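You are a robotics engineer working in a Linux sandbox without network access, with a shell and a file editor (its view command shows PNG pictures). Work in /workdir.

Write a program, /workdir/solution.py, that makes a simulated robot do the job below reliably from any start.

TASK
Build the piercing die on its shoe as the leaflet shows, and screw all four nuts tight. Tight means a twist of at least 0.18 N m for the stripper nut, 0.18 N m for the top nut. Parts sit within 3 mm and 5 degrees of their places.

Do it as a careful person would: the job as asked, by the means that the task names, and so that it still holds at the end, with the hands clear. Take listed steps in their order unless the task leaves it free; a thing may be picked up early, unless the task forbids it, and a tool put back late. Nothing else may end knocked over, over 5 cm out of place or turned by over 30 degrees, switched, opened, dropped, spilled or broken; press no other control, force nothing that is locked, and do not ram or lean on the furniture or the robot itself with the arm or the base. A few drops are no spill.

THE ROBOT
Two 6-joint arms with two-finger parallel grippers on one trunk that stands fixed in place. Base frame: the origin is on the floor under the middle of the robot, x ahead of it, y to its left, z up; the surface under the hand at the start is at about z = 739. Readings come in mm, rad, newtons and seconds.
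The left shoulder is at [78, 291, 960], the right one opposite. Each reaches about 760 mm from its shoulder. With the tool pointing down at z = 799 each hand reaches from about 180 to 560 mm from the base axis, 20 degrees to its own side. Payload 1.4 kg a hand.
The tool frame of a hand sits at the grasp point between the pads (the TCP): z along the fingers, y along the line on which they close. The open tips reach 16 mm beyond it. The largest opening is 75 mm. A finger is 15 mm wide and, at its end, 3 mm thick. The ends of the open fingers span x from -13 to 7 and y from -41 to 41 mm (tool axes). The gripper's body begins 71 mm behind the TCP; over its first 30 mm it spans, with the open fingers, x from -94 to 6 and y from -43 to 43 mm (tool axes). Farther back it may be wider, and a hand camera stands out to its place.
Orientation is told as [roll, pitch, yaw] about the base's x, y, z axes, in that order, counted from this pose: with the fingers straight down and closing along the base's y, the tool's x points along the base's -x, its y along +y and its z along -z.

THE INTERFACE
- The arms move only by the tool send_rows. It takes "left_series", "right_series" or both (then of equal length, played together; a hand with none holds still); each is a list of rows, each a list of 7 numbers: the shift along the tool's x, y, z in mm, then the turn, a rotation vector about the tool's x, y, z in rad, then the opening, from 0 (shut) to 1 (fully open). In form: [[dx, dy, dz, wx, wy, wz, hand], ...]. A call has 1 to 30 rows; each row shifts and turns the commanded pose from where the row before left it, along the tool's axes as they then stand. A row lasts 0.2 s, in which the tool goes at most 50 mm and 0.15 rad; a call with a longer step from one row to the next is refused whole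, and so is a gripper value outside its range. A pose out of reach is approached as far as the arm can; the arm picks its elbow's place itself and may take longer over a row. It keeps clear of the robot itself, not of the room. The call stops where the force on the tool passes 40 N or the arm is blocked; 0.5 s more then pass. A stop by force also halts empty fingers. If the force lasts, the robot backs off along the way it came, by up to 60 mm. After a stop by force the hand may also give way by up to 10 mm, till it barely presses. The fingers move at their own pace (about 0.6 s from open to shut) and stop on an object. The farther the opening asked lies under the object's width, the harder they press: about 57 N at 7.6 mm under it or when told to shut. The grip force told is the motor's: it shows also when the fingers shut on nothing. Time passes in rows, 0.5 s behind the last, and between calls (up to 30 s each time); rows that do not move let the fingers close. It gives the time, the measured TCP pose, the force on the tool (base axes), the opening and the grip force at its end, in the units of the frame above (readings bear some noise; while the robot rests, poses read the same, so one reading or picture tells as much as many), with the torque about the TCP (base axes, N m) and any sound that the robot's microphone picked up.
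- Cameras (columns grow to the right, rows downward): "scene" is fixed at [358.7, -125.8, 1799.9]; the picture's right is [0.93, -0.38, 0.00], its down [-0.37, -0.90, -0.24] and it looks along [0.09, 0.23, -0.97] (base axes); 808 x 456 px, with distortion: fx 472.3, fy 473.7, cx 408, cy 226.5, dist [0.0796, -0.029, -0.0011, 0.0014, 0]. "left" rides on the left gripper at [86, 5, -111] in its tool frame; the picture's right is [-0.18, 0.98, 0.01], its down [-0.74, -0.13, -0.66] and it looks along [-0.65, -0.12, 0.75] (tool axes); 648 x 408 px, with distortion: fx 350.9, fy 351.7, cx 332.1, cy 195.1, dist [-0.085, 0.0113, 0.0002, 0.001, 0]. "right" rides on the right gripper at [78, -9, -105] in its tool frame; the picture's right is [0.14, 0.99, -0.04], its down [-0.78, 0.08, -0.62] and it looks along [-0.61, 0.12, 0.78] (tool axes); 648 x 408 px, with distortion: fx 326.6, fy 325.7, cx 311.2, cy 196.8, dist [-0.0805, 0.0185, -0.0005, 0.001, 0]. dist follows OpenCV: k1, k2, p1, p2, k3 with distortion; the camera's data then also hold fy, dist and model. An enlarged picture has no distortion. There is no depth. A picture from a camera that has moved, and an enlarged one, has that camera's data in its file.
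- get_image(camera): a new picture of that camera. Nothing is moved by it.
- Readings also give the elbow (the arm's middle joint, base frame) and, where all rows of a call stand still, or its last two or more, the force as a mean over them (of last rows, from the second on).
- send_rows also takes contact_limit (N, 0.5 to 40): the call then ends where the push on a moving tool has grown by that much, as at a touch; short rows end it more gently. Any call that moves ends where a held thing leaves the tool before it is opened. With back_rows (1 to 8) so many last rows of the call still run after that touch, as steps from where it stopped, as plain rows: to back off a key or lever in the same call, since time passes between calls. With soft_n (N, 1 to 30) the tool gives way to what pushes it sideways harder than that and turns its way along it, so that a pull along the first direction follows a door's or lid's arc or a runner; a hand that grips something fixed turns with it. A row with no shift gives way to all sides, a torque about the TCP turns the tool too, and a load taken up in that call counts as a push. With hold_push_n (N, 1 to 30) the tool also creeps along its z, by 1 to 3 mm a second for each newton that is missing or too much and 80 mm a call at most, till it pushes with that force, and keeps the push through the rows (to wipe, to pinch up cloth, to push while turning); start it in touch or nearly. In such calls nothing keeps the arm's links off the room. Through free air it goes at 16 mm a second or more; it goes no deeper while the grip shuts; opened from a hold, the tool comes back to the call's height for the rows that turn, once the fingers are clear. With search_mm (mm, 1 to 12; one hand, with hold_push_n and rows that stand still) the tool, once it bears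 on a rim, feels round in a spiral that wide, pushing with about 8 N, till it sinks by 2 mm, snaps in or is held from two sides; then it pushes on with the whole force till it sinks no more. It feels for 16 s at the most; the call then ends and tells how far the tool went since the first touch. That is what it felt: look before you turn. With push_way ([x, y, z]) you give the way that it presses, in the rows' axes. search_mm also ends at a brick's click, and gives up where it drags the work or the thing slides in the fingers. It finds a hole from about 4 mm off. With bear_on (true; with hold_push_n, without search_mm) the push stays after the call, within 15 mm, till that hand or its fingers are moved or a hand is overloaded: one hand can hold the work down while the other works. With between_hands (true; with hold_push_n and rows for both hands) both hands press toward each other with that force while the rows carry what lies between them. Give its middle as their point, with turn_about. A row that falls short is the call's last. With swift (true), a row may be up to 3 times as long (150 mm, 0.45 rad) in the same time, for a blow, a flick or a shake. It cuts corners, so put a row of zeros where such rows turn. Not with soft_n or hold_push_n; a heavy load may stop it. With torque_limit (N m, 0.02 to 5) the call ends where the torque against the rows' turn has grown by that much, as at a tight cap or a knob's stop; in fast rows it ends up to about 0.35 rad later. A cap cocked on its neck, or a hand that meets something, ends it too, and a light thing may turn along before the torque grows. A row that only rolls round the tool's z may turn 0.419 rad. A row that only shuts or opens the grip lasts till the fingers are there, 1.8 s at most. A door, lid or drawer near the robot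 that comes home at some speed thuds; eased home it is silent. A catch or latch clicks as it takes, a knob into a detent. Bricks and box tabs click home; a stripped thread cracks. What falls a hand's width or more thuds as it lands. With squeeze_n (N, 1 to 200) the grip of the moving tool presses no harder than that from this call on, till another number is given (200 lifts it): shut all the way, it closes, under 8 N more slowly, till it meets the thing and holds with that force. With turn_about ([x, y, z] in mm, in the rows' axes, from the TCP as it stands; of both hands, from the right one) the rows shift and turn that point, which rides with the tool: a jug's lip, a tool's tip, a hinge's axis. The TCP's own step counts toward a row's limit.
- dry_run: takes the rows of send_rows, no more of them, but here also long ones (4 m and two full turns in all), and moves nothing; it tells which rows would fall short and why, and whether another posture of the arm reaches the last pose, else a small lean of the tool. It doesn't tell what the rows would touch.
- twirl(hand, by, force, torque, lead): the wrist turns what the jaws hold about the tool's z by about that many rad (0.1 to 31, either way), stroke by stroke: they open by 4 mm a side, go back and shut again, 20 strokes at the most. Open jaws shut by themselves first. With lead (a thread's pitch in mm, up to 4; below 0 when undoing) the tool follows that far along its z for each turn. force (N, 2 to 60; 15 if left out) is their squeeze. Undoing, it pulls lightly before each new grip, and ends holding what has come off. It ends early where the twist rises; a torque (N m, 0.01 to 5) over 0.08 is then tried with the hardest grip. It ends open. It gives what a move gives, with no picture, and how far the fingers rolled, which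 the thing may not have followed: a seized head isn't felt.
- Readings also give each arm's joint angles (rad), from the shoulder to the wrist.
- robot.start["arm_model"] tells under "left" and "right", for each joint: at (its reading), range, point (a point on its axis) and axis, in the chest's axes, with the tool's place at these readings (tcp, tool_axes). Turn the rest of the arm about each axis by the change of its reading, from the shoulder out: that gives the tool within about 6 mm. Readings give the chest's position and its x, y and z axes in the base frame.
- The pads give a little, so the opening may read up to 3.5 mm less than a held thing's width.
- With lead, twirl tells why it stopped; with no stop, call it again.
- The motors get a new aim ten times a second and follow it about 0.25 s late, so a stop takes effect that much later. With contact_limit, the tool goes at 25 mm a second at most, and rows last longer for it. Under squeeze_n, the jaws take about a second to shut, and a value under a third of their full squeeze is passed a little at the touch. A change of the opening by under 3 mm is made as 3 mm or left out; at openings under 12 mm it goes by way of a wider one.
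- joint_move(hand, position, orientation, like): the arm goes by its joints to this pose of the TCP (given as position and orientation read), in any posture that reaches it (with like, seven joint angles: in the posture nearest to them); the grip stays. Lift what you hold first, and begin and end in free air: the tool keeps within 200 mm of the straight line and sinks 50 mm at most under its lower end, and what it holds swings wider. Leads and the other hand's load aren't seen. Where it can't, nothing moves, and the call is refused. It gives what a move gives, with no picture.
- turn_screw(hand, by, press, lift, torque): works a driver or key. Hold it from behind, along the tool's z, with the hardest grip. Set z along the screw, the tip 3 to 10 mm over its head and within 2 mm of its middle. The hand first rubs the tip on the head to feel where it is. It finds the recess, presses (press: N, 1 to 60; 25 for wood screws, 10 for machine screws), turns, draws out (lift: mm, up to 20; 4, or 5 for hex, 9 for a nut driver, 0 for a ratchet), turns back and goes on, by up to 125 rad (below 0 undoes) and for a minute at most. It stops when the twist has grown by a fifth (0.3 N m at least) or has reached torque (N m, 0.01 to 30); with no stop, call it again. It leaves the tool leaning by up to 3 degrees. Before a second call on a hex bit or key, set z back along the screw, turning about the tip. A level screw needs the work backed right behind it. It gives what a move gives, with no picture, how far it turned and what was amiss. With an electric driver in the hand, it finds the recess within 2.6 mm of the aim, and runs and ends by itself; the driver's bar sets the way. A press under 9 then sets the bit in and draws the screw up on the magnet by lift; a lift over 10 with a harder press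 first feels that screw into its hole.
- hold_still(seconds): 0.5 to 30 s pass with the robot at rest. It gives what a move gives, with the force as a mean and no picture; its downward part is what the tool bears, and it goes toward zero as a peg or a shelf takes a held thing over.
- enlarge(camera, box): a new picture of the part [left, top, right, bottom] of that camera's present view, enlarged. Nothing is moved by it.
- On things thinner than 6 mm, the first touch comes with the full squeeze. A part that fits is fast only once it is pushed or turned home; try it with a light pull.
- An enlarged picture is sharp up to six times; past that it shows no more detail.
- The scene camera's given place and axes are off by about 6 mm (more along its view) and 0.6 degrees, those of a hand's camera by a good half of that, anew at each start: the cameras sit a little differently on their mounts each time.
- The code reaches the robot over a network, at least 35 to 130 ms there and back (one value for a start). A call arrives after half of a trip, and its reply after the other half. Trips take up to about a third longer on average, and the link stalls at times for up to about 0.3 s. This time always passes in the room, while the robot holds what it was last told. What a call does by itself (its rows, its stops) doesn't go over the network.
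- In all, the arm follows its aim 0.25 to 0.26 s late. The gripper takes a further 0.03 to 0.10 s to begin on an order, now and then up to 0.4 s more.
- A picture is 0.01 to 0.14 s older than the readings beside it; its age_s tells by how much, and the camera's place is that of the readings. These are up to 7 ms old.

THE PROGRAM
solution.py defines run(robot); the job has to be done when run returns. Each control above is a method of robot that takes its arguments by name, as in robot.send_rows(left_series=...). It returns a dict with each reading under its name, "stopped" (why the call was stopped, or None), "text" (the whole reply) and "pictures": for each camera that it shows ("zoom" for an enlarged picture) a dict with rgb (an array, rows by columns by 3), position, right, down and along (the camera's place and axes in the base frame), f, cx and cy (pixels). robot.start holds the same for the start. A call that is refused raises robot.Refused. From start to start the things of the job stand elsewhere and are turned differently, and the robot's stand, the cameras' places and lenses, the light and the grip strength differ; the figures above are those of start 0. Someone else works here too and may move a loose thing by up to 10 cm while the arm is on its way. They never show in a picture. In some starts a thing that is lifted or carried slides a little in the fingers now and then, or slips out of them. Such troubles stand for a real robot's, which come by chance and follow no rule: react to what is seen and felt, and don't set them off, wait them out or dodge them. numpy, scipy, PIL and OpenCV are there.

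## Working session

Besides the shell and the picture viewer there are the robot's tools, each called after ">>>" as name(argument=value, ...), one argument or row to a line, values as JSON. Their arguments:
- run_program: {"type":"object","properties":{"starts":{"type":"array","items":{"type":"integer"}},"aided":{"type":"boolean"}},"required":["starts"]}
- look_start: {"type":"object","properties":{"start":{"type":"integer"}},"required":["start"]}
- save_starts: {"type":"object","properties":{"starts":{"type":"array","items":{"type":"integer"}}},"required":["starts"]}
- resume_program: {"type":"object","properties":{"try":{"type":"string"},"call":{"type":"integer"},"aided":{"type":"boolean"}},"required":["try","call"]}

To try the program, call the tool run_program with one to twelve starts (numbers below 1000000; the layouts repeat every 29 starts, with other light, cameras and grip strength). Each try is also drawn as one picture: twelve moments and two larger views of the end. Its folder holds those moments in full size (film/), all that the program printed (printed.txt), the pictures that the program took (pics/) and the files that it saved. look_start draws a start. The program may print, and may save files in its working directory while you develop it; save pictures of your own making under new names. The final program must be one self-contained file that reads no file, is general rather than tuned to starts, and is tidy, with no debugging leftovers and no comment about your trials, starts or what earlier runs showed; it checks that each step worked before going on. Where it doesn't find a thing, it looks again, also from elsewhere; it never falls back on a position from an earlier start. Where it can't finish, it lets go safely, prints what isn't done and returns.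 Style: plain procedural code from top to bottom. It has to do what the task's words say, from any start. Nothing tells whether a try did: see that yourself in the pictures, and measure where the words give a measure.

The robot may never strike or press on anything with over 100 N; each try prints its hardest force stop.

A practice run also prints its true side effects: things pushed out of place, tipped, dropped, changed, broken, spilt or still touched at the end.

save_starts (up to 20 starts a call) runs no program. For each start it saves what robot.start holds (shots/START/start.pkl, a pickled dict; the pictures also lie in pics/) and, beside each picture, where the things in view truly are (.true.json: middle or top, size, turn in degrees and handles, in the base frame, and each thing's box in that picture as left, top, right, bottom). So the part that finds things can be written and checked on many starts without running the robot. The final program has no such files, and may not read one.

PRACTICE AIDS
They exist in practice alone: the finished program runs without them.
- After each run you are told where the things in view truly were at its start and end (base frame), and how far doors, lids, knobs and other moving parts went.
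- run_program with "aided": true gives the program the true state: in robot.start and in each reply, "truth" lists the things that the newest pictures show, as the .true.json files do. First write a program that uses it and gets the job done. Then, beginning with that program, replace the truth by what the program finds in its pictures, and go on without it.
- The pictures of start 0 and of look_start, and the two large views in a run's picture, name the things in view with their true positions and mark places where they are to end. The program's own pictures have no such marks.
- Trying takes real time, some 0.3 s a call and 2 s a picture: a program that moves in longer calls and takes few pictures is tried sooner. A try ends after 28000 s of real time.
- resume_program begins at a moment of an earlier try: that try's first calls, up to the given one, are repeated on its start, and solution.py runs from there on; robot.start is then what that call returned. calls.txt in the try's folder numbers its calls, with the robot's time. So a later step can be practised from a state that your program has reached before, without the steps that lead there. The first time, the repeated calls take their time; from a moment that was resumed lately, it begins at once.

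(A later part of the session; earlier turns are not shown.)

```bash
cd /workdir && cat src/70_handle.py
```

```text
# --------------------------------------------------------- handling parts

SWINGS = (0, -.12, .12, -.25, .25)      # by how much a part may have swung between the pads


def steer(arm, goal, tolerance=1.5, tries=3):
    """Brings the tool itself, not only its aim, to a goal nearby; gives how far off it stays."""
    for attempt in range(tries):
        miss = difference(arm.pose, goal)
        if length(miss[:3]) < tolerance and length(miss[3:]) < .012 * tolerance or attempt and length(arm.force) > 25:
            break
        glide(arm, stepped(arm.aim, miss * (.7 if attempt else 1)))
    return length(difference(arm.pose, goal)[:3])


def lower(arm, distance, step=4.):
    glide(arm, shifted(arm.aim, -distance * UP), step, rest=2)


def push_of(arm):
    return arm.force[2] - arm.tare


def ease(arm, force):
    """Takes back the push on the work till it is at most that."""
    for _ in range(4):
        if push_of(arm) > force:
            lower(arm, -max(2, (push_of(arm) - force + 2) / 1.5))


def rise_clear(arm):
    """Draws the fingers straight up till they are over all that stands near them."""
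    tip = carry(arm.aim, TIP)
    tops = [top_of(thing) for thing in world.things if length((middle_of(thing) - tip)[:2]) < thing.shape.radius + 40]
    glide(arm, within_reach(arm, shifted(arm.aim, (max(tops + [tip[2]]) + 20 - tip[2]) * UP)))


def let_go(arm, gap=7.):
    arm.held = None
    ease(arm, 5)
    set_grip(arm, arm.width + gap)


def clear_enough(fit, thing):
    """Whether a fit shows the thing; bright rods mirror their surroundings and show less of their outline."""
    return fit.count > 12 and fit.share > (.22 if thing.kind in RACKS else .38)


def best_fit(view, thing, spread, reach, shifts=()):
    """Seeks a thing near its expected pose, also at the given shifts from it, and fits its edges."""
    starts = [search_picture(view, thing, reach, depths=[depth]) for depth in ((1, .97, 1.03) if reach > 10 else (1,))]
    starts += [shifted(thing.pose, shift) for shift in shifts]
    return max((fit_thing([view], thing, spread, start=start) for start in starts), key=lambda fit: fit.share)


def measure(arm, thing, spread, reach):
    return best_fit(look_at(arm, thing, box_corners(thing, reach + 2)), thing, spread, reach)


def locate(arm, thing, reach):
    """Measures a thing that lies free."""
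    found = measure(arm, thing, [reach, reach, 3, 1e-4, 1e-4, .1], reach)
    if not clear_enough(found, thing):
        raise Missing(thing)
    thing.pose = found.pose


def grip_part(grasp):
    """Brings the fingers round a part by sight and shuts them; if that fails, they are drawn up open."""
    arm, thing = grasp.arm, grasp.thing
    park(other_arm(arm))
    over = top_of(thing) - carry(thing.pose @ grasp.frame, TIP)[2]
    arm.grip = grasp.opening
    travel(arm, shifted(thing.pose @ grasp.frame, (over + 30) * UP))
    try:
        for reach, height in ((22, over + 5), (5, 0)):
            locate(arm, thing, reach)
            steer(arm, within_reach(arm, shifted(thing.pose @ grasp.frame, height * UP)), 2.5)
        with suppress(Missing):
            locate(arm, thing, 5)
        if steer(arm, thing.pose @ grasp.frame, 1.4, 8) > 3:
            raise Unfinished('the fingers do not get round the %s' % thing.kind)
        hold = inverse(arm.pose) @ thing.pose
        set_grip(arm, 0, squeeze_n=200)
        if not -5 < arm.opening - grasp.width < 2 or arm.opening < .5 * grasp.width:
            raise Missing(thing)
    except (Missing, Unfinished):
        set_grip(arm, grasp.opening)
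        rise_clear(arm)
        raise
    arm.held, arm.hold, arm.width, arm.tare = thing, between_pads(hold, grasp), grasp.width, 0.


def lift_part(arm):
    glide(arm, shifted(arm.aim, lift_for(arm.held) * UP), 8, rest=2)
    check_hold(arm)


def between_pads(hold, grasp):
    """A part's pose in the tool's frame once the pads have closed on it and lined it up."""
    point = carry(grasp.frame, TIP)
    normal = hold[:3, :3] @ grasp.frame[:3, 1]
    hold = turned(hold, np.cross(normal, [0, 1, 0]), carry(hold, point))
    return shifted(hold, [0, -carry(hold, point)[1], 0])


def eye_of(arm):
    return (arm.pose @ arm.mount)[:3, 3]


def hold_at(arm, pose):
    arm.hold, arm.held.pose = inverse(arm.pose) @ pose, pose


def pads_of(arm):
    return arm.pose @ frame([0, 0, 12])


def check_hold(arm, free=True):
    """Looks at the held part and takes note where it has slid or swung in the fingers; more widely if it hangs free."""
    thing, expected, pads = arm.held, arm.held.pose, pads_of(arm)
    sliding = free and thing.shape.plain and lean_of(expected) < .5     # a long rod can slide far along its axis
    corners = box_corners(thing, 8)
    view = look_at(arm, thing, np.vstack([corners, corners - 25 * sliding * UP]))
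    about = level(pads) if sliding else pads
    found = fit_thing([view], thing, [.7, .7, .7 + 3 * sliding, .01, .015, .01], start=search_picture(view, thing, 4 if free else 1.5), about=about)
    slides = [(slid, 0) for slid in (-7, 7, 14, 21, 28, 35) if sliding]
    for slid, swung in slides + [(0, swung) for swung in SWINGS if thing.shape.dangles or free and found.share < .55]:
        thing.pose = turned(expected @ frame(-slid * UP), swung * pads[:3, 1], pads[:3, 3])
        spread = [.7, .7, 4, .01, .03, .01] if slid else [2, .7, 2, .02, .06, .02]
        other = fit_thing([view], thing, spread, start=search_picture(view, thing, 4 if slid else 9), about=about)
        if other.share > found.share + .06 and other.count > .7 * found.count:
            found = other
    thing.pose = expected
    if clear_enough(found, thing) and edge_shift(view, thing, found.pose) > .4:
        sight = unit(pads[:3, 3] - eye_of(arm))
        doubtful = sight * [1, 1, not sliding]
        slid = carry(found.pose @ inverse(expected), pads[:3, 3]) - pads[:3, 3]
        hold_at(arm, shifted(found.pose, -(.8 if free else 1) * (slid @ doubtful) / (sight @ doubtful) * sight))


def side_view(arm, known, sought):
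    """A picture of two things from the other hand, its pose set right by the known one; None if that hand doesn't see it."""
    if other_arm(arm).watching:
        view = look(other_arm(arm), np.vstack([box_corners(known, 12), box_corners(sought, 12)]))
        view.hands.append((arm.pose, arm.opening))
        found = best_fit(view, known, [15, 15, 15, .02, .02, .02], 20)
        if clear_enough(found, known):
            view.pose = known.pose @ inverse(found.pose) @ view.pose
            return view


def cross_check_hold(arm, base):
    """Measures the held part against the die with the cameras of both hands; tells whether that worked."""
    thing, expected, pads = arm.held, arm.held.pose, pads_of(arm)
    side = side_view(arm, base, thing)
    if not side:
        return False
    views = [look_at(arm, thing, box_corners(thing, 8)), prepared(side, thing.kind, length(middle_of(thing) - side.pose[:3, 3]))]
    fits = []
    for swung in SWINGS:
        thing.pose = turned(expected, swung * pads[:3, 1], pads[:3, 3])
        fits.append(fit_thing(views, thing, [3, 1, 3, .03, .1, .03], (5, 3, 1.5, .8), about=pads))
    found = max(fits, key=lambda fit: (fit.share - .3) * fit.count)
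    hold_at(arm, found.pose if clear_enough(found, thing) else expected)
    return clear_enough(found, thing)


def cross_sight_die(arm, base):
    """Measures the die against the held part that hides it, with the other hand's camera."""
    side = side_view(arm, arm.held, base)
    if side:
        move_die(base, level(base.pose))
        away = unit((middle_of(base) - side.pose[:3, 3]) * [1, 1, 0])
        found = best_fit(side, base, [10, 10, 3, .008, .008, .02], 18, np.outer(np.arange(-12, 13, 4), away))
        if clear_enough(found, base):
            move_die(base, found.pose)


def set_down(arm, goal):
    """Lowers the held part onto the bench till it bears, and lets go."""
    thing = arm.held
    park(other_arm(arm))
    lowest = carry(goal @ inverse(thing.pose), box_corners(thing))[:, 2].min()
    travel(arm, shifted(goal @ inverse(arm.hold), (world.table + 14 - lowest) * UP))
    lower(arm, 3)
    arm.tare = arm.force[2]
    for _ in range(9):
        if push_of(arm) < 5:
            lower(arm, 4)
    check_hold(arm)
    if lean_of(thing.pose) < .2:
        hold_at(arm, level(thing.pose))
    let_go(arm, 18)
    rise_clear(arm)


def sight_die(arm, base, reach=7., sway=.006):
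    """Measures the part that the next one goes on, and with it all that is built so far; tells whether it shows."""
    start, fits = level(base.pose), []
    view = look(arm, box_corners(base, reach + 2))
    for yaw in (0, -.07, .07, -.14, .14, -.21) if reach > 10 else (0,):
        if not any(fit.share > .55 for fit in fits):
            move_die(base, turned(start, yaw * UP))
            fits.append(best_fit(view, base, [reach, reach, 3, sway, sway, .004 * reach], reach))
    found = max(fits, key=lambda fit: fit.share)
    move_die(base, found.pose if clear_enough(found, base) else start)
    return clear_enough(found, base)


def reach_die(arm, base, goal):
    """Takes the hand to a pose, given as a function, from which it sees the die; seeks the die if it does not."""
    for _ in range(2):
        travel(arm, goal())
        if sight_die(arm, base, 18):
            return
        find_die(base, arm)
    raise Unfinished('the %s does not show from the hand' % base.kind)


def approach(arm, base, entry):
    """Carries the held part over its place, by way of a stop at the side if it hides the die."""
    over = lambda: shifted(level(base.pose) @ entry @ inverse(arm.hold), 18 * UP)
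    aside = 60 * (arm.held.shape.radius > 40) * np.sign(over()[:3, 1] @ (SHOULDERS[arm.hand] - over()[:3, 3]))
    park(other_arm(arm))
    reach_die(arm, base, lambda: over() @ frame([0, aside, 0]))
    check_hold(arm)
    if aside:
        glide(arm, stepped(over(), difference(arm.pose, arm.aim)), 10)


def post_watcher(worker, place):
    arm = other_arm(worker)
    lookout = best_lookout(arm, worker, place)
    if lookout is not None:
        with suppress(Unfinished):
            travel(arm, lookout)
            arm.watching = True


def peck(arm, line, top, bottom, sway):
    """Lifts the part to a height on a line and sets it down along it, taking up the arm's slack from one side."""
    side = sway * np.cross(UP, unit((line[:3, 3] - SHOULDERS[arm.hand]) * [1, 1, 0]))
    lifted = shifted(arm.aim, max(0, line[2, 3] + top - 2 - arm.aim[2, 3]) * UP)
    path = [arm.aim, lifted, shifted(line, top * UP + side), shifted(line, (top - 4) * UP), shifted(line, bottom * UP)]
    play(arm, paced(path, 6, .1), 2)


def hides_die(thing):
    return thing.shape.radius > 60


def miss_of(arm, base, seat, free=False):
    """The move that would take the held part to its seat, by sight. With one camera, some doubt stays along its line of sight."""
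    arm.doubt = 0.
    if hides_die(arm.held):
        check_hold(arm, free)
        cross_sight_die(arm, base)
    else:
        if not sight_die(arm, base):
            ease(arm, 6)
            if not sight_die(arm, base, 18, .02):
                raise Unfinished('the %s is out of sight' % base.kind)
        if not cross_check_hold(arm, base):
            check_hold(arm, free)
            arm.doubt = 4.
    return difference(arm.held.pose, base.pose @ seat)


def on_axis(arm, miss):
    """A miss, with the doubt along the line of sight used to bring the part as near to its axis as may be."""
    sight = unit(arm.held.pose[:3, 3] - eye_of(arm))
    return miss[:3] - np.clip(miss[:2] @ sight[:2] / (sight[:2] @ sight[:2] + .01), -arm.doubt, arm.doubt) * sight


def bear_down(arm, force, floor):
    """Lowers the hand till it pushes with a force; down to the floor, a height of the tool, the way should be free."""
    for _ in range(14):
        if push_of(arm) > force or arm.force[2] > 32 or arm.pose[2, 3] < floor - 12:
            break
        way = max(arm.pose[2, 3] - floor + 2, (force + 2 - push_of(arm)) / 1.8)
        lower(arm, np.clip(way, 2, 3 + (32 - max(push_of(arm), arm.force[2])) / 4))


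def push_home(arm, base, seat, step):
    """Slides the held part down to its seat, no harder than it takes; gives what it still misses."""
    for force in sorted({min(step.push, limit) for limit in (10, 18, 28)}):
        if push_of(arm) < force - 3 or force == step.push:
            bear_down(arm, force, (base.pose @ seat @ inverse(arm.hold))[2, 3])
            ease(arm, 22)
            miss = miss_of(arm, base, seat)
            if -on_axis(arm, miss)[2] < step.slack:
                break
    return miss


def press_on_top(arm, thing, goal, force):
    """Presses a part that was just let go home with the finger tips, following it down to its goal if it has slid there."""
    lower(arm, carry(arm.aim, TIP)[2] - top_of(thing) - 12, 8)
    set_grip(arm, arm.width / 2)
    arm.tare = arm.force[2]
    bear_down(arm, force, arm.pose[2, 3] - 12 + (goal - thing.pose)[2, 3])
    ease(arm, 12)
    if arm.opening > arm.width / 2 + 2:
        let_go(arm)


def work_in(arm, base, seat, entry, step):
    """Sets the held part on its place again and again, corrected by sight and ever more widely, and slides it down
    wherever it sinks in. A nut is only set on the middle of its stud. Tells whether it worked.
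    """
    thing, nut, dangles = arm.held, step.kind.endswith('nut'), arm.held.shape.dangles
    touch = 3 if dangles else min(step.push, 10)
    line = stepped(base.pose @ seat @ inverse(arm.hold), difference(arm.pose, arm.aim))
    miss = difference(thing.pose, base.pose @ seat)
    if -miss[2] > entry + 4:
        peck(arm, line, entry + 16, entry + 7, 3)
        arm.tare = arm.force[2]
        miss = miss_of(arm, base, seat, True)
        line = shifted(line, (miss[2] + entry + 7) * UP)
    ledge = -miss[2] if -miss[2] < entry - 6 else entry
    depth, stalls = max(touch / 2, 3), 0
    for attempt in range(20):
        inside = ledge < entry
        gain = max(.4, 1 / (1 + attempt / 2), 1 - 2.5 / (length(miss[:2]) + .1))
        turn = gain * miss[3:] * [.5, .5, 0 if thing.shape.circular else 1]
        shift = gain * miss[:3] * [1, 1, 0] / max(1, inside * length(miss[:2]) / 2)
        line = shifted(turned(line, turn, carry(line, arm.hold[:3, 3])), shift)
        way = np.array([np.cos(2.4 * attempt), np.sin(2.4 * attempt), 0])
        scatter = (not inside and not nut) * .6 * np.sqrt(max(attempt - 2, 0)) * way
        rocked = turned(line, inside * .012 * (attempt % 3) * way, carry(line, arm.hold[:3, 3]) + (entry - ledge) * UP)
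        hold = arm.hold
        peck(arm, shifted(rocked, scatter), ledge + (5 if inside else 8), ledge - depth, 0 if inside else 3)
        depth = min(depth + np.clip((touch - push_of(arm)) / 3, -2, 2), touch + 3)
        if push_of(arm) < touch - 3.5 and not dangles:
            lower(arm, 3)
        miss = miss_of(arm, base, seat)
        aside, height = length(on_axis(arm, miss)[:2]), -on_axis(arm, miss)[2]
        sunk = entry - max(height, -miss[2])
        if aside > 6 or lean_of(thing.pose) > .45:
            break
        if nut and length(miss[:2]) < 1.2 and push_of(arm) > 3 and abs(miss[2] + entry) < 2.5:
            return True
        if not nut and (sunk > 4 or aside < 2 and (inside or sunk > 1.7)):
            miss = push_home(arm, base, seat, step)
            height = -on_axis(arm, miss)[2]
            if height < step.slack + min(.25 * stalls, 1.5):
                return True
            ledge, stalls = height if height < entry - 6 else entry, stalls + 1
        if dangles:
            line = line @ hold @ inverse(arm.hold)
            miss[3:] = difference(arm.pose @ hold, base.pose @ seat)[3:]
        sight = thing.pose[:3, 3] - eye_of(arm)
        slide = miss[:3] - on_axis(arm, miss) if ledge < entry else (push_of(arm) > 2.5) * (miss[2] + entry - .3) * sight / sight[2]
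        slide *= min(1, arm.doubt / (length(slide) + 1e-6))
        hold_at(arm, shifted(thing.pose, .5 * slide))
        miss[:3] += scatter - .75 * slide
    return False


def insert(arm, base, seat, entry, step):
    """Takes the held part over its place and works it in, afresh from above if that goes wrong.
    Where one camera is not enough, the other hand looks on from the side.
    """
    thing = arm.held
    for attempt in range(6 if thing.kind in RACKS else 3):
        if attempt or length(difference(thing.pose, base.pose @ seat)[:2]) > 4:
            lift_part(arm)
            approach(arm, base, seat @ frame(entry * UP))
        if attempt == 1 or step.watched:
            post_watcher(arm, (middle_of(base) + middle_of(thing)) / 2)
        with suppress(Unfinished):
            if work_in(arm, base, seat, entry, step):
                return
    raise Unfinished('the %s does not go onto its place' % thing.kind)


def height_on_axis(arm, thing, base, seat, highest):
    """Looks at the die and for a free part on the axis of its seat; gives how high over the seat it is."""
    for reach in (7, 18):
        if sight_die(arm, base, reach):
            thing.pose = base.pose @ seat
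            corners = box_corners(thing, 8)
            view = look_at(arm, thing, np.vstack([corners, corners + highest * UP]))
            fits = [fit_thing([view], thing, [.1, .1, 30, .01, .01, .1], (2, 1.2, .8), shifted(thing.pose, rise * UP))
                    for rise in np.arange(0, highest + 1, 3)]
            found = max(fits, key=lambda fit: (fit.share - .2) * fit.count)
            offset = (inverse(thing.pose) @ found.pose)[:3, 3]
            if clear_enough(found, thing) and length(offset[:2]) < 2.5:
                thing.pose = found.pose
                return offset[2]
    raise Missing(thing)


def look_closely(arm, base, place, height):
    """Looks at a place on the die from another side than the hand has been on, and measures the die; gives the hand."""
    arm = view_over(place, height, .3, arm, .9 if arm else 0)
    if not sight_die(arm, base, 14):
        find_die(base, arm)
    return arm


def inspect(arm, thing, base, seat, entry):
    """Makes sure that a part that was let go is home. The higher its top, the less exactly that shows."""
    top = carry(base.pose @ seat, thing.shape.top * world.scale * UP)
    place = (top + carry(base.pose, [.4 * seat[0, 3], 0, solids_of(base)[0, 6]])) / 2
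    limit = 2.3 + ((top[2] - base.pose[2, 3]) / 70) ** 2 + thing.shape.pitch
    look_closely(arm, base, place, 55 + top[2] - place[2])
    with suppress(Missing):
        if height_on_axis(arm, thing, base, seat, 9) < limit:
            return
    if height_on_axis(arm, thing, base, seat, entry + 3) > limit:
        raise Unfinished('the %s does not go home' % thing.kind)


# -------------------------------------------------------------------- nuts

PITCH = 1.
TIGHT = .28


def swing(arm, nut, angle, sink=0., pace=.2):
    """Turns the hand about a nut's axis."""
    axis = nut.pose[:3, 3] + (arm.aim - arm.pose)[:3, 3]
    parts = gentle(3 + int(abs(angle) / pace))
    play(arm, [shifted(turned(arm.aim, part * angle * UP, axis), -part * sink * UP) for part in parts], 1, swift=True)


def nut_on_stud(kind, base, seat):
    """The nut that a close look shows on a stud already, or None."""
    for nut in loose(kind):
        if lies_on_die(nut):
            locate(look_closely(None, base, middle_of(nut), 70), nut, 22)
            if any(length(difference(nut.pose, other.pose)[:2]) < 9 for other in fitted(kind)):
                raise Missing(nut)
            if length(difference(nut.pose, base.pose @ seat)[:2]) < 9:
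                return nut


def start_nut(arm, base, seat, entry, step):
    """Sets the held nut on its stud and turns it till it holds against a light pull."""
    nut = arm.held
    for _ in range(6):
        insert(arm, base, seat, entry, step)
        park(other_arm(arm))
        angles = np.arange(.1, 2.6, .1)
        poses = np.array([turned(arm.pose, -angle * UP, nut.pose[:3, 3]) for angle in angles])
        sweep = max(.8, .1 * np.cumprod(np.isfinite(pose_costs(arm, poses, arm.width, 0, obstacles(nut)))).sum() - .1)
        swing(arm, nut, -min(sweep, 1.6), pace=.12)
        lower(arm, -3 - max(0, push_of(arm)) / 1.5)
        miss = np.zeros(3)      # in doubt the nut stays, as the die might come up with it
        with suppress(Unfinished):
            miss = on_axis(arm, miss_of(arm, base, seat))
        if -miss[2] < entry + 1.2 and length(miss[:2]) < 4:
            lower(arm, 3)
            return
    raise Unfinished('the %s does not take its thread' % nut.kind)


def stroke(arm, nut, sweep, squeeze, pace):
    """Grips a nut, turns it clockwise and lets go; gives the twist at the end."""
    set_grip(arm, 0, 1, squeeze_n=squeeze)
    if abs(arm.opening - arm.width + 1) < 4:
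        swing(arm, nut, -sweep, PITCH * sweep / (2 * np.pi), pace)
    twist = arm.torque[2]
    set_grip(arm, arm.width + 10, 1)
    return twist


def screw_down(nut, base, seat, entry):
    """Runs a started nut down to its seat with a light grip and tightens it with a hard one; gives the hand that did it."""
    nut.pose = shifted(base.pose @ seat, (entry - 1) * UP)
    plan = best_strokes(nut)
    if plan.sweep < .6:
        raise Unfinished('there is no room to turn the %s' % nut.kind)
    arm, height, twists = plan.arm, entry - 1, []
    park(other_arm(arm))
    arm.width = nut.shape.grips[0][3] * world.scale
    start = lambda: shifted(plan.frame, carry(base.pose @ seat, height * UP))
    reach_die(arm, base, lambda: shifted(start(), 25 * UP))
    set_grip(arm, arm.width + 10)
    steer(arm, shifted(start(), 15 * UP), 2)
    snug = False
    try:
        for _ in range(int(60 / plan.sweep) + 14):
            seen = height_on_axis(arm, nut, base, seat, entry + 2)
            height = np.clip(height + (.3 if twists else .8) * (seen - height), 0, entry)
            steer(arm, turned(start(), snug * (.7 - plan.sweep) * UP, nut.pose[:3, 3]), 2.2)
            if arm.force[2] > 13:
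                raise Unfinished('the fingers do not get round the %s' % nut.kind)
            twist = stroke(arm, nut, .55, 60, .08) if snug else stroke(arm, nut, plan.sweep, 30, .2)
            twists.append(twist)
            twist -= np.clip(np.median(twists), 0, .08)
            if snug and twist > TIGHT and seen < 3:
                return arm
            height = max(0, height - (not snug) * PITCH * plan.sweep / (2 * np.pi))
            snug = twist > .1 or seen < 1 and not snug
            back = (yaw_of(start()) - yaw_of(arm.pose) + .5) % (2 * np.pi) - .5
            swing(arm, nut, back + snug * (.7 - plan.sweep), pace=.25)
    finally:
        rise_clear(arm)
    raise Unfinished('the %s does not come tight' % nut.kind)
```

```bash
cd /workdir && cat src/60_plan.py src/20_parts.py
```

```text
# ---------------------------------------------------------- choosing grasps

TILTS = np.radians(np.arange(-45, 61, 5))
YAWS = np.radians(np.arange(0, 360, 10))
HALF_TURN = upright((0, 0, 0), np.pi)


def grasp_frames(grip):
    """The tool's poses in a part's frame for one of its grips, by yaw and tilt."""
    x, y, height, _, closing = grip
    yaws = YAWS if closing is None else [closing, closing + np.pi]
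    tilted = np.array([frame(axes=tool_axes(0, tilt)) @ frame(-TIP - [6 * np.sin(tilt), 0, 0]) for tilt in TILTS])
    return np.array([upright(np.array([x, y, height]) * world.scale, yaw) for yaw in yaws])[:, None] @ tilted


def lies_on_die(thing):
    return beside(carry(inverse(world.shoe.pose), middle_of(thing)), solids_of(world.shoe)[0]) < 5


def off_bench(points):
    """How far points lie outside the stretch of bench on which the parts were laid out."""
    return (points @ PRISM_FACES[:16].T - world.bench).max(-1)


def pose_costs(arm, poses, opening, rise, things):
    """How awkward each pose is, and the same one higher by rise; infinite where it cannot be taken."""
    margin = np.minimum(joint_margin(arm, poses), joint_margin(arm, shifted(poses, rise * UP)))
    room, far_room, overhang = np.zeros((3, *margin.shape))
    balls = hand_points(arm, opening)
    body, fingers = balls[balls[:, 3] > 0], balls[balls[:, 3] == 0]
    usable = (margin > .015) & (poses[..., 2, :3] @ TIP + poses[..., 2, 3] > world.table - .5)
    far_room[usable] = clearance(poses[usable], body, things)
    usable = far_room > 0
    room[usable] = clearance(shifted(poses[usable], 3 * UP), fingers, things, bench=False)
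    points = body[:, :3] @ poses[usable][:, :3, :3].transpose(0, 2, 1) + poses[usable][:, None, :3, 3]
    overhang[usable] = ((off_bench(points) + body[:, 3] - .6 * (points[..., 2] - world.table)) * (points[..., 0] > 300)).max(1)
    costs = 6 * np.exp(-margin / .07) + 10 * np.exp(-room / 2.5) + 6 * np.exp(-far_room / 6) + np.clip(overhang / 15 - 3, 0, 4)
    return np.where(room > .5, costs + world.variety * world.chance.random(costs.shape), np.inf)


def blind_costs(arm, poses, place, things):
    """How badly other things hide a place from the hand's camera, at each pose."""
    sights = unit((poses @ arm.mount)[..., :3, 3] - place).reshape(-1, 3)
    lines = np.array([frame(place, np.outer(sight, UP)) for sight in sights])
    room = clearance(lines, np.outer(np.arange(16, 90, 3), [0, 0, 1, 0]), things, bench=False)
    return np.clip(1.5 - room / 2, 0, 3).reshape(poses.shape[:-2])


def clockwise_room(costs):
    """How far the hand can turn clockwise from each yaw."""
    free = np.array([np.roll(costs < 9, count, 0) for count in range(len(YAWS))])
    return np.cumprod(free, 0)[1:].sum(0) * YAWS[1]


def lift_for(thing):
    """How far a part is drawn straight up when it is taken."""
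    return 37 if thing.kind in ('guide pillar', 'headed punch') else 15


def best_grasp(thing, goal, rise, fetching=False):
    """The hand and grasp with which a thing is best taken to a goal and lowered onto it by rise, or None."""
    best = None
    form = thing.shape
    for rank, grip in enumerate(form.grips + form.handles * fetching):
        frames = grasp_frames(grip)
        width = grip[3] * world.scale
        opening = min(FULL_OPENING, width + 18)
        for arm in arms.values():
            taking = pose_costs(arm, thing.pose @ frames, opening, lift_for(thing), world.things) + min(rank, 1)
            taking += 6 * (TILTS - .1) ** 2 + world.variety * world.chance.random()
            if not fetching:
                steepness = unit((frames[0] @ arm.mount)[:, :3, 3])[:, 2]       # a flat view does not show the fit well
                taking += np.where(TILTS > -.2, np.exp((.55 - steepness) / .075), np.inf)
            for end in [] if np.isinf(taking).all() else [goal] if form.circular else [goal, goal @ HALF_TURN]:
                giving = pose_costs(arm, end @ frames, width + 3, rise, obstacles(thing))
                if not fetching:
                    giving += blind_costs(arm, shifted(end @ frames, (rise - 12) * UP), end[:3, 3] + (rise - 12) * UP, obstacles(thing))
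                if thing.kind.endswith('nut') and not fetching:
                    sweep = clockwise_room(giving)
                    giving = np.where(sweep > 1, giving + 8 * np.exp(-sweep), np.inf)
                total = giving + (taking.min(0) if form.circular else taking)
                give, tilt = np.unravel_index(total.argmin(), total.shape)
                hold = frames[taking[:, tilt].argmin() if form.circular else give, tilt]
                if total.min() < (best.cost if best else np.inf):
                    best = Record(cost=total.min(), arm=arm, thing=thing, frame=hold, width=width, opening=opening,
                                  goal=end @ frames[give, tilt] @ inverse(hold))
    return best


def best_strokes(nut):
    """The hand, its pose from the nut's foot and the sweep with which a nut is best turned."""
    grip = nut.shape.grips[0]
    frames = grasp_frames(grip)
    plans = []
    for arm in arms.values():
        costs = pose_costs(arm, shifted(frames, nut.pose[:3, 3] - 6 * UP), grip[3] * world.scale + 9, 22, obstacles(nut))
        sweeps = clockwise_room(costs)
        worth = sweeps - 3 * (TILTS - .15) ** 2
        best = np.unravel_index(worth.argmax(), worth.shape)
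        plans.append(Record(worth=worth[best], arm=arm, frame=frames[best], sweep=sweeps[best]))
    return max(plans, key=lambda plan: plan.worth)


def best_lookout(arm, worker, place):
    """A pose from which a free hand sees a place across the working hand's line of sight, well clear of that arm; or None."""
    stations = np.array([(tilt, height) for tilt in (.3, .45, .6, .75) for height in (110, 150, 190, 230)])
    poses = np.array([upright(place, yaw) for yaw in YAWS])[:, None] @ [viewpoint(arm, np.zeros(3), 0, *station) for station in stations]
    turns = abs(wrapped(YAWS - yaw_of(worker.pose)))
    costs = pose_costs(arm, poses, FULL_OPENING, 0, world.things) + 5 * (turns[:, None] - 1.4) ** 2 + 8 * (stations[:, 0] - .7) ** 2
    costs += length(poses[..., :3, 3] - place) / 80 + np.maximum(220 - poses[..., 0, 3], 0) / 20
    for index in np.argsort(costs, None)[:np.isfinite(costs).sum()]:
        pose = poses.reshape(-1, 4, 4)[index]
        if all(arm_gap({arm.hand: passed, worker.hand: worker.pose}) > 45 for passed in joint_line(arm, [pose, arm.aim], .2)):
            return pose


def free_spots(thing, radius=0.):
    """Upright poses on the bench at which a thing, or a disc of that radius, keeps clear of all others, and their room."""
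    long, wide, corner = np.maximum(solids_of(thing)[0, 2:5], radius)
    places = np.array([(x, y, world.table) for x in range(280, 560, 20) for y in range(-340, 350, 20)])
    places = places[off_bench(places) < 10 - long / 3]
    poses = np.array([upright(place, yaw) for place in places for yaw in YAWS[:1 if thing.shape.circular or radius else 18:3]])
    rim = np.vstack([outline(0, 0, long * part, wide * part, corner * part, 0, 8)[0] for part in (1, .5)])
    room = clearance(poses, np.c_[rim, np.zeros(len(rim))], obstacles(thing), bench=False)
    return poses[room > 8], room[room > 8]


def best_spot(arm):
    """Where the held part is best put down."""
    spots, room = free_spots(arm.held)
    turns = np.array([upright((0, 0, 0), yaw) for yaw in YAWS[::6 if arm.held.shape.circular else 18]])
    poses = spots[:, None] @ turns
    costs = pose_costs(arm, poses @ inverse(arm.hold), arm.width + 18, 15, obstacles(arm.held))
    costs += ((length(spots[:, :2, 3] - [370, 0]) - 6 * room) / 50)[:, None]
    if np.isinf(costs).all():
        raise Unfinished('there is no room to put the %s down' % arm.held.kind)
    return poses[np.unravel_index(costs.argmin(), costs.shape)]


def best_relay(thing, goal, rise):
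    """A grasp that takes a thing to a free spot from which it can be taken to its goal, or None."""
    spots, room = free_spots(thing)
    costs = length(spots[:, :2, 3] - [370, 0]) - 6 * room + 40 * abs(spots[:, 1, 0])
    start, best = thing.pose, None
    for _ in range(25):
        if not np.isfinite(costs).any() or best and best.cost < 14:
            break
        spot = spots[costs.argmin()]
        costs[(length(spots[:, :2, 3] - spot[:2, 3]) < 50) & (spots[:, 0, 0] == spot[0, 0])] = np.inf
        first = best_grasp(thing, spot, 15, True)
        thing.pose = spot
        second = first and best_grasp(thing, goal, rise)
        thing.pose = start
        if second and (not best or first.cost + second.cost < best.cost):
            first.cost += second.cost
            best = first
    return best


def best_tumble(thing):
    """A grasp that gives a fallen part a quarter turn toward upright, or else takes it to where that can be done; or None."""
    waist, width = np.array(thing.shape.waist) * world.scale
    tall, upside_down = thing.shape.top > 30, lean_of(thing.pose) > 2.4
    opening = min(FULL_OPENING, width + 18)
    point = carry(thing.pose, waist * UP)
    height = point[2] - box_corners(thing)[:, 2].min()
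    frames = shifted(grasp_frames((0, 0, 0, 0, 0))[0], -min(4.5, height - 2.5) * UP)
    yaws = YAWS if upside_down else yaw_of(thing.pose) + np.array([0, np.pi])
    takes = np.array([upright(point, yaw) for yaw in yaws])[:, None] @ frames
    spots = np.array([spot @ upright((0, 0, 0), yaw) for spot in free_spots(thing, 15 + waist / 2)[0][::3] for yaw in YAWS[::3]])
    leans = np.arctan2(thing.pose[0, 2] * np.cos(yaws) + thing.pose[1, 2] * np.sin(yaws), thing.pose[2, 2])
    left = abs(abs(wrapped(leans[:, None, None] + TILTS[:, None] - TILTS)) - upside_down * np.pi / 2)
    left = np.where(left < (.05 if tall else .28 if upside_down else .45), 12 * left, np.inf)
    plans = []
    for arm in arms.values():
        taking = pose_costs(arm, takes, opening, 15, world.things)
        gives, moves = (shifted(spots[:, None] @ frames, (rise + 3) * UP) for rise in (max(waist, width / 2 * upside_down), height))
        giving, moving = (pose_costs(arm, poses, opening, 15, obstacles(thing)) + length(spots[:, None, :2, 3] - [400, 0]) / 100
                          for poses in (gives, moves))
        total = taking[:, :, None] + giving.min(0) + left
        yaw, first, last = np.unravel_index(total.argmin(), total.shape)
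        plans.append((total.min(), arm, takes[yaw, first], gives[giving[:, last].argmin(), last]))
        later = (moving[:, :, None] + giving.min(0) + left[:, None]).min((2, 3))
        total = taking[:, None] + moving + later[:, :, None] + 6 * TILTS ** 2 + 5
        yaw, spot, tilt = np.unravel_index(total.argmin(), total.shape)
        plans.append((total.min(), arm, takes[yaw, tilt], moves[spot, tilt]))
    cost, arm, take, give = min(plans, key=lambda plan: plan[0])
    if np.isfinite(cost):
        return Record(cost=cost, arm=arm, thing=thing, frame=inverse(thing.pose) @ take, width=width, opening=opening,
                      goal=give @ inverse(take) @ thing.pose)

# ------------------------------------------------------------------- parts
# Shapes at nominal size; the true size is measured as one factor, world.scale.
# A solid is an upright prism with rounded corners:
# (x, y, half length, half width, corner radius, foot, top, chamfer at the top).
# A hole is (x, y, diameter, height of its rim).
# A grip is (x, y, height of the finger tips, width, closing direction or None for any).
# A handle is a grip that serves only to bring a part nearer.
# A waist is (height, width) of the place where a part is taken if it has fallen over.
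# A plain shape shows no edges but its outline. A shape with a pitch is wound like a spring.
# A shape that dangles is held by so little that it swings between the pads at a light touch.

def rod(x, y, diameter, foot, top, chamfer=0.):
    return (x, y, diameter / 2, diameter / 2, diameter / 2, foot, top, chamfer)


def slab(long, wide, radius, foot, top):
    return (0, 0, long / 2, wide / 2, radius, foot, top, 0.)


def hole_pair(x, diameter, height):
    return [(x, 0, diameter, height), (-x, 0, diameter, height)]


def shape(material, solids, holes=(), grips=(), handles=(), waist=None, plain=False, pitch=0., dangles=False):
    return Record(material=material, solids=np.array(solids, float), holes=list(holes), grips=list(grips), handles=list(handles),
                  waist=waist, plain=plain, pitch=pitch, dangles=dangles,
                  circular=all(s[0] == s[1] == 0 and s[2] == s[3] == s[4] for s in solids),
                  top=max(s[6] for s in solids), radius=max(np.hypot(s[2] - s[4], s[3] - s[4]) + s[4] for s in solids))


ACROSS, ALONG = 0., np.pi / 2
SHAPES = {
    'shoe': shape('steel', [slab(172, 66, 8, 0, 22)] + [rod(x, 0, 5.9, 22, 48.3, 1.1) for x in (36, -36)]
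                  + [rod(x, y, 5, 22, 29, 1.1) for x in (36, -36) for y in (15, -15)],
                  hole_pair(66, 14.6, 22) + hole_pair(12, 20.6, 22)),
    'die button': shape('brass', [rod(0, 0, 19.8, 0, 16)], [(0, 0, 8.6, 16)], [(0, 0, 10, 19.8, None)], waist=(9, 19.8)),
    'strip guide': shape('steel', [slab(16, 44, 1.5, 0, 11)], [(0, 0, 6.8, 11), (0, 15, 5.8, 11), (0, -15, 5.8, 11)],
                         [(0, 0, 3.5, 44, ACROSS), (0, 0, 3.5, 16, ALONG)], waist=(6, 44)),
    'stripper plate': shape('copper', [slab(88, 44, 3, 0, 8)], hole_pair(36, 6.8, 8) + hole_pair(12, 8.6, 8),
                            [(0, 0, -2, 44, ACROSS), (0, 0, 3, 44, ACROSS)]),
    'stripper nut': shape('brass', [rod(0, 0, 23.4, 4, 14), rod(0, 0, 16, 0, 4)], [(0, 0, 6.8, 14)],
                          [(0, 0, 4.5, 23.6, None)], waist=(9, 23.6)),
    'guide pillar': shape('polished', [rod(0, 0, 13.8, 0, 92.2, .8)], [], [(0, 0, 48, 13.8, None)], waist=(62, 13.8), plain=True),
    'die spring': shape('red', [rod(0, 0, 23.8, 0, 50)], [], [(0, 0, 28, 24.6, None)], waist=(36, 24.6), plain=True, pitch=4.4),
    'punch plate': shape('steel', [slab(172, 50, 8, 0, 16)] + [rod(x, 0, 5.9, 16, 34, 1.1) for x in (36, -36)],
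                         hole_pair(66, 14.6, 16) + hole_pair(12, 8.6, 16), [(0, 0, 3.5, 50, ACROSS)],
                         [(x, 0, 19.5, 5.9, None) for x in (36, -36)]),
    'headed punch': shape('polished', [rod(0, 0, 12.8, 54, 59), rod(0, 0, 7.8, 0, 54)], [], [(0, 0, 52.5, 12.8, None)],
                          waist=(38, 7.8), dangles=True),
    'backing plate': shape('blue', [slab(96, 38, 4, 0, 10.5), rod(0, 0, 18, 10.5, 20, 1)], hole_pair(36, 6.8, 10.5),
                           [(0, 0, 3.5, 38, ACROSS), (0, 0, 13.5, 18, None)]),
    'top nut': shape('steel', [rod(0, 0, 25.4, 4, 14), rod(0, 0, 16, 0, 4)], [(0, 0, 6.8, 14)],
                     [(0, 0, 4.5, 25.6, None)], waist=(9, 25.6)),
    'pillar rack': shape('wood', [slab(103, 49.5, 2, 0, 28)] + [rod(x, 0, 13.8, 28, 100, 1.5) for x in (27, -27)]),
    'punch rack': shape('wood', [slab(95, 49.5, 2, 0, 28)] + [rod(x, 0, 7.8, 28, 62) for x in (25, -25)]
                        + [rod(x, 0, 12.8, 62, 67) for x in (25, -25)]),
    'rack': shape('wood', [slab(104, 50, 2, 0, 28.5)]),
    'stand': shape('steel', [slab(100, 56, 3, 0, 10)]),
}
RACKS = {'guide pillar': 'pillar rack', 'headed punch': 'punch rack'}
# Heights over the bench at which parts wait in their racks or on their stand.
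PERCHES = {'guide pillar': 8, 'headed punch': 8, 'stripper plate': 16}
# Least and greatest shares of red over green and of green over blue.
TINTS = {'steel': ((-.08, -.075), (.07, .08)), 'polished': ((-.1, -.06), (.12, .15)), 'brass': ((-.06, .075), (.2, .4)),
         'copper': ((.035, .01), (.25, .23)), 'red': ((.09, -.1), (.6, .14)), 'blue': ((-.15, -.2), (.03, .035)),
         'wood': ((-.03, 0), (.13, .16))}

# The leaflet's steps: the part, its places along the base part, the heights over the base part's foot at which it first
# touches and at which it is home, how far short of home the fingers have to let go, from how much higher it goes home
# all the same, the push that takes it there, and whether the other hand has to look on.
Step = namedtuple('Step', 'kind places base entry home short slack push watched')
STEPS = [Step('die button', (12, -12), 'shoe', 22, 14, 2.5, 1.7, 28, False),
         Step('strip guide', (36, -36), 'shoe', 48.3, 22, 0, 1.7, 10, False),
         Step('stripper plate', (0,), 'shoe', 48.3, 33, 0, 1.7, 10, False),
         Step('stripper nut', (36, -36), 'shoe', 48.3, 41, 0, 0, 6, True),
         Step('guide pillar', (66, -66), 'shoe', 22, 4, 0, 11.5, 10, True),
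         Step('die spring', (66, -66), 'shoe', 96, 22, 0, 8, 8, False),
         Step('punch plate', (0,), 'shoe', 96, 72, 0, 3, 10, True),
         Step('headed punch', (12, -12), 'punch plate', 16, -37, 2.5, 33, 8, True),
         Step('backing plate', (0,), 'punch plate', 34, 16, 0, 1.7, 10, False),
         Step('top nut', (36, -36), 'punch plate', 34, 26.5, 0, 0, 6, True)]


def new_thing(kind, pose):
    return Record(kind=kind, shape=SHAPES[kind], pose=pose, seat=None)


def solids_of(thing):
    return thing.shape.solids * world.scale


def middle_of(thing):
    return carry(thing.pose, thing.shape.top * world.scale / 2 * UP)


def box_corners(thing, margin=0.):
    long, wide = solids_of(thing)[:, 2:4].max(0)
    corners = carry(thing.pose, [(x, y, z) for x in (long, -long) for y in (wide, -wide) for z in (0, thing.shape.top * world.scale)])
    return corners + 1.4 * margin * unit((corners - middle_of(thing)) * [1, 1, 0])


def top_of(thing):
    return box_corners(thing)[:, 2].max()


def fitted(kind=None):
    return [thing for thing in world.things if thing.seat is not None and kind in (None, thing.kind)]


def loose(kind):
    return [thing for thing in world.things if thing.kind == kind and thing.seat is None]


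def obstacles(*but):
    return [thing for thing in world.things if not any(thing is other for other in but)]
```

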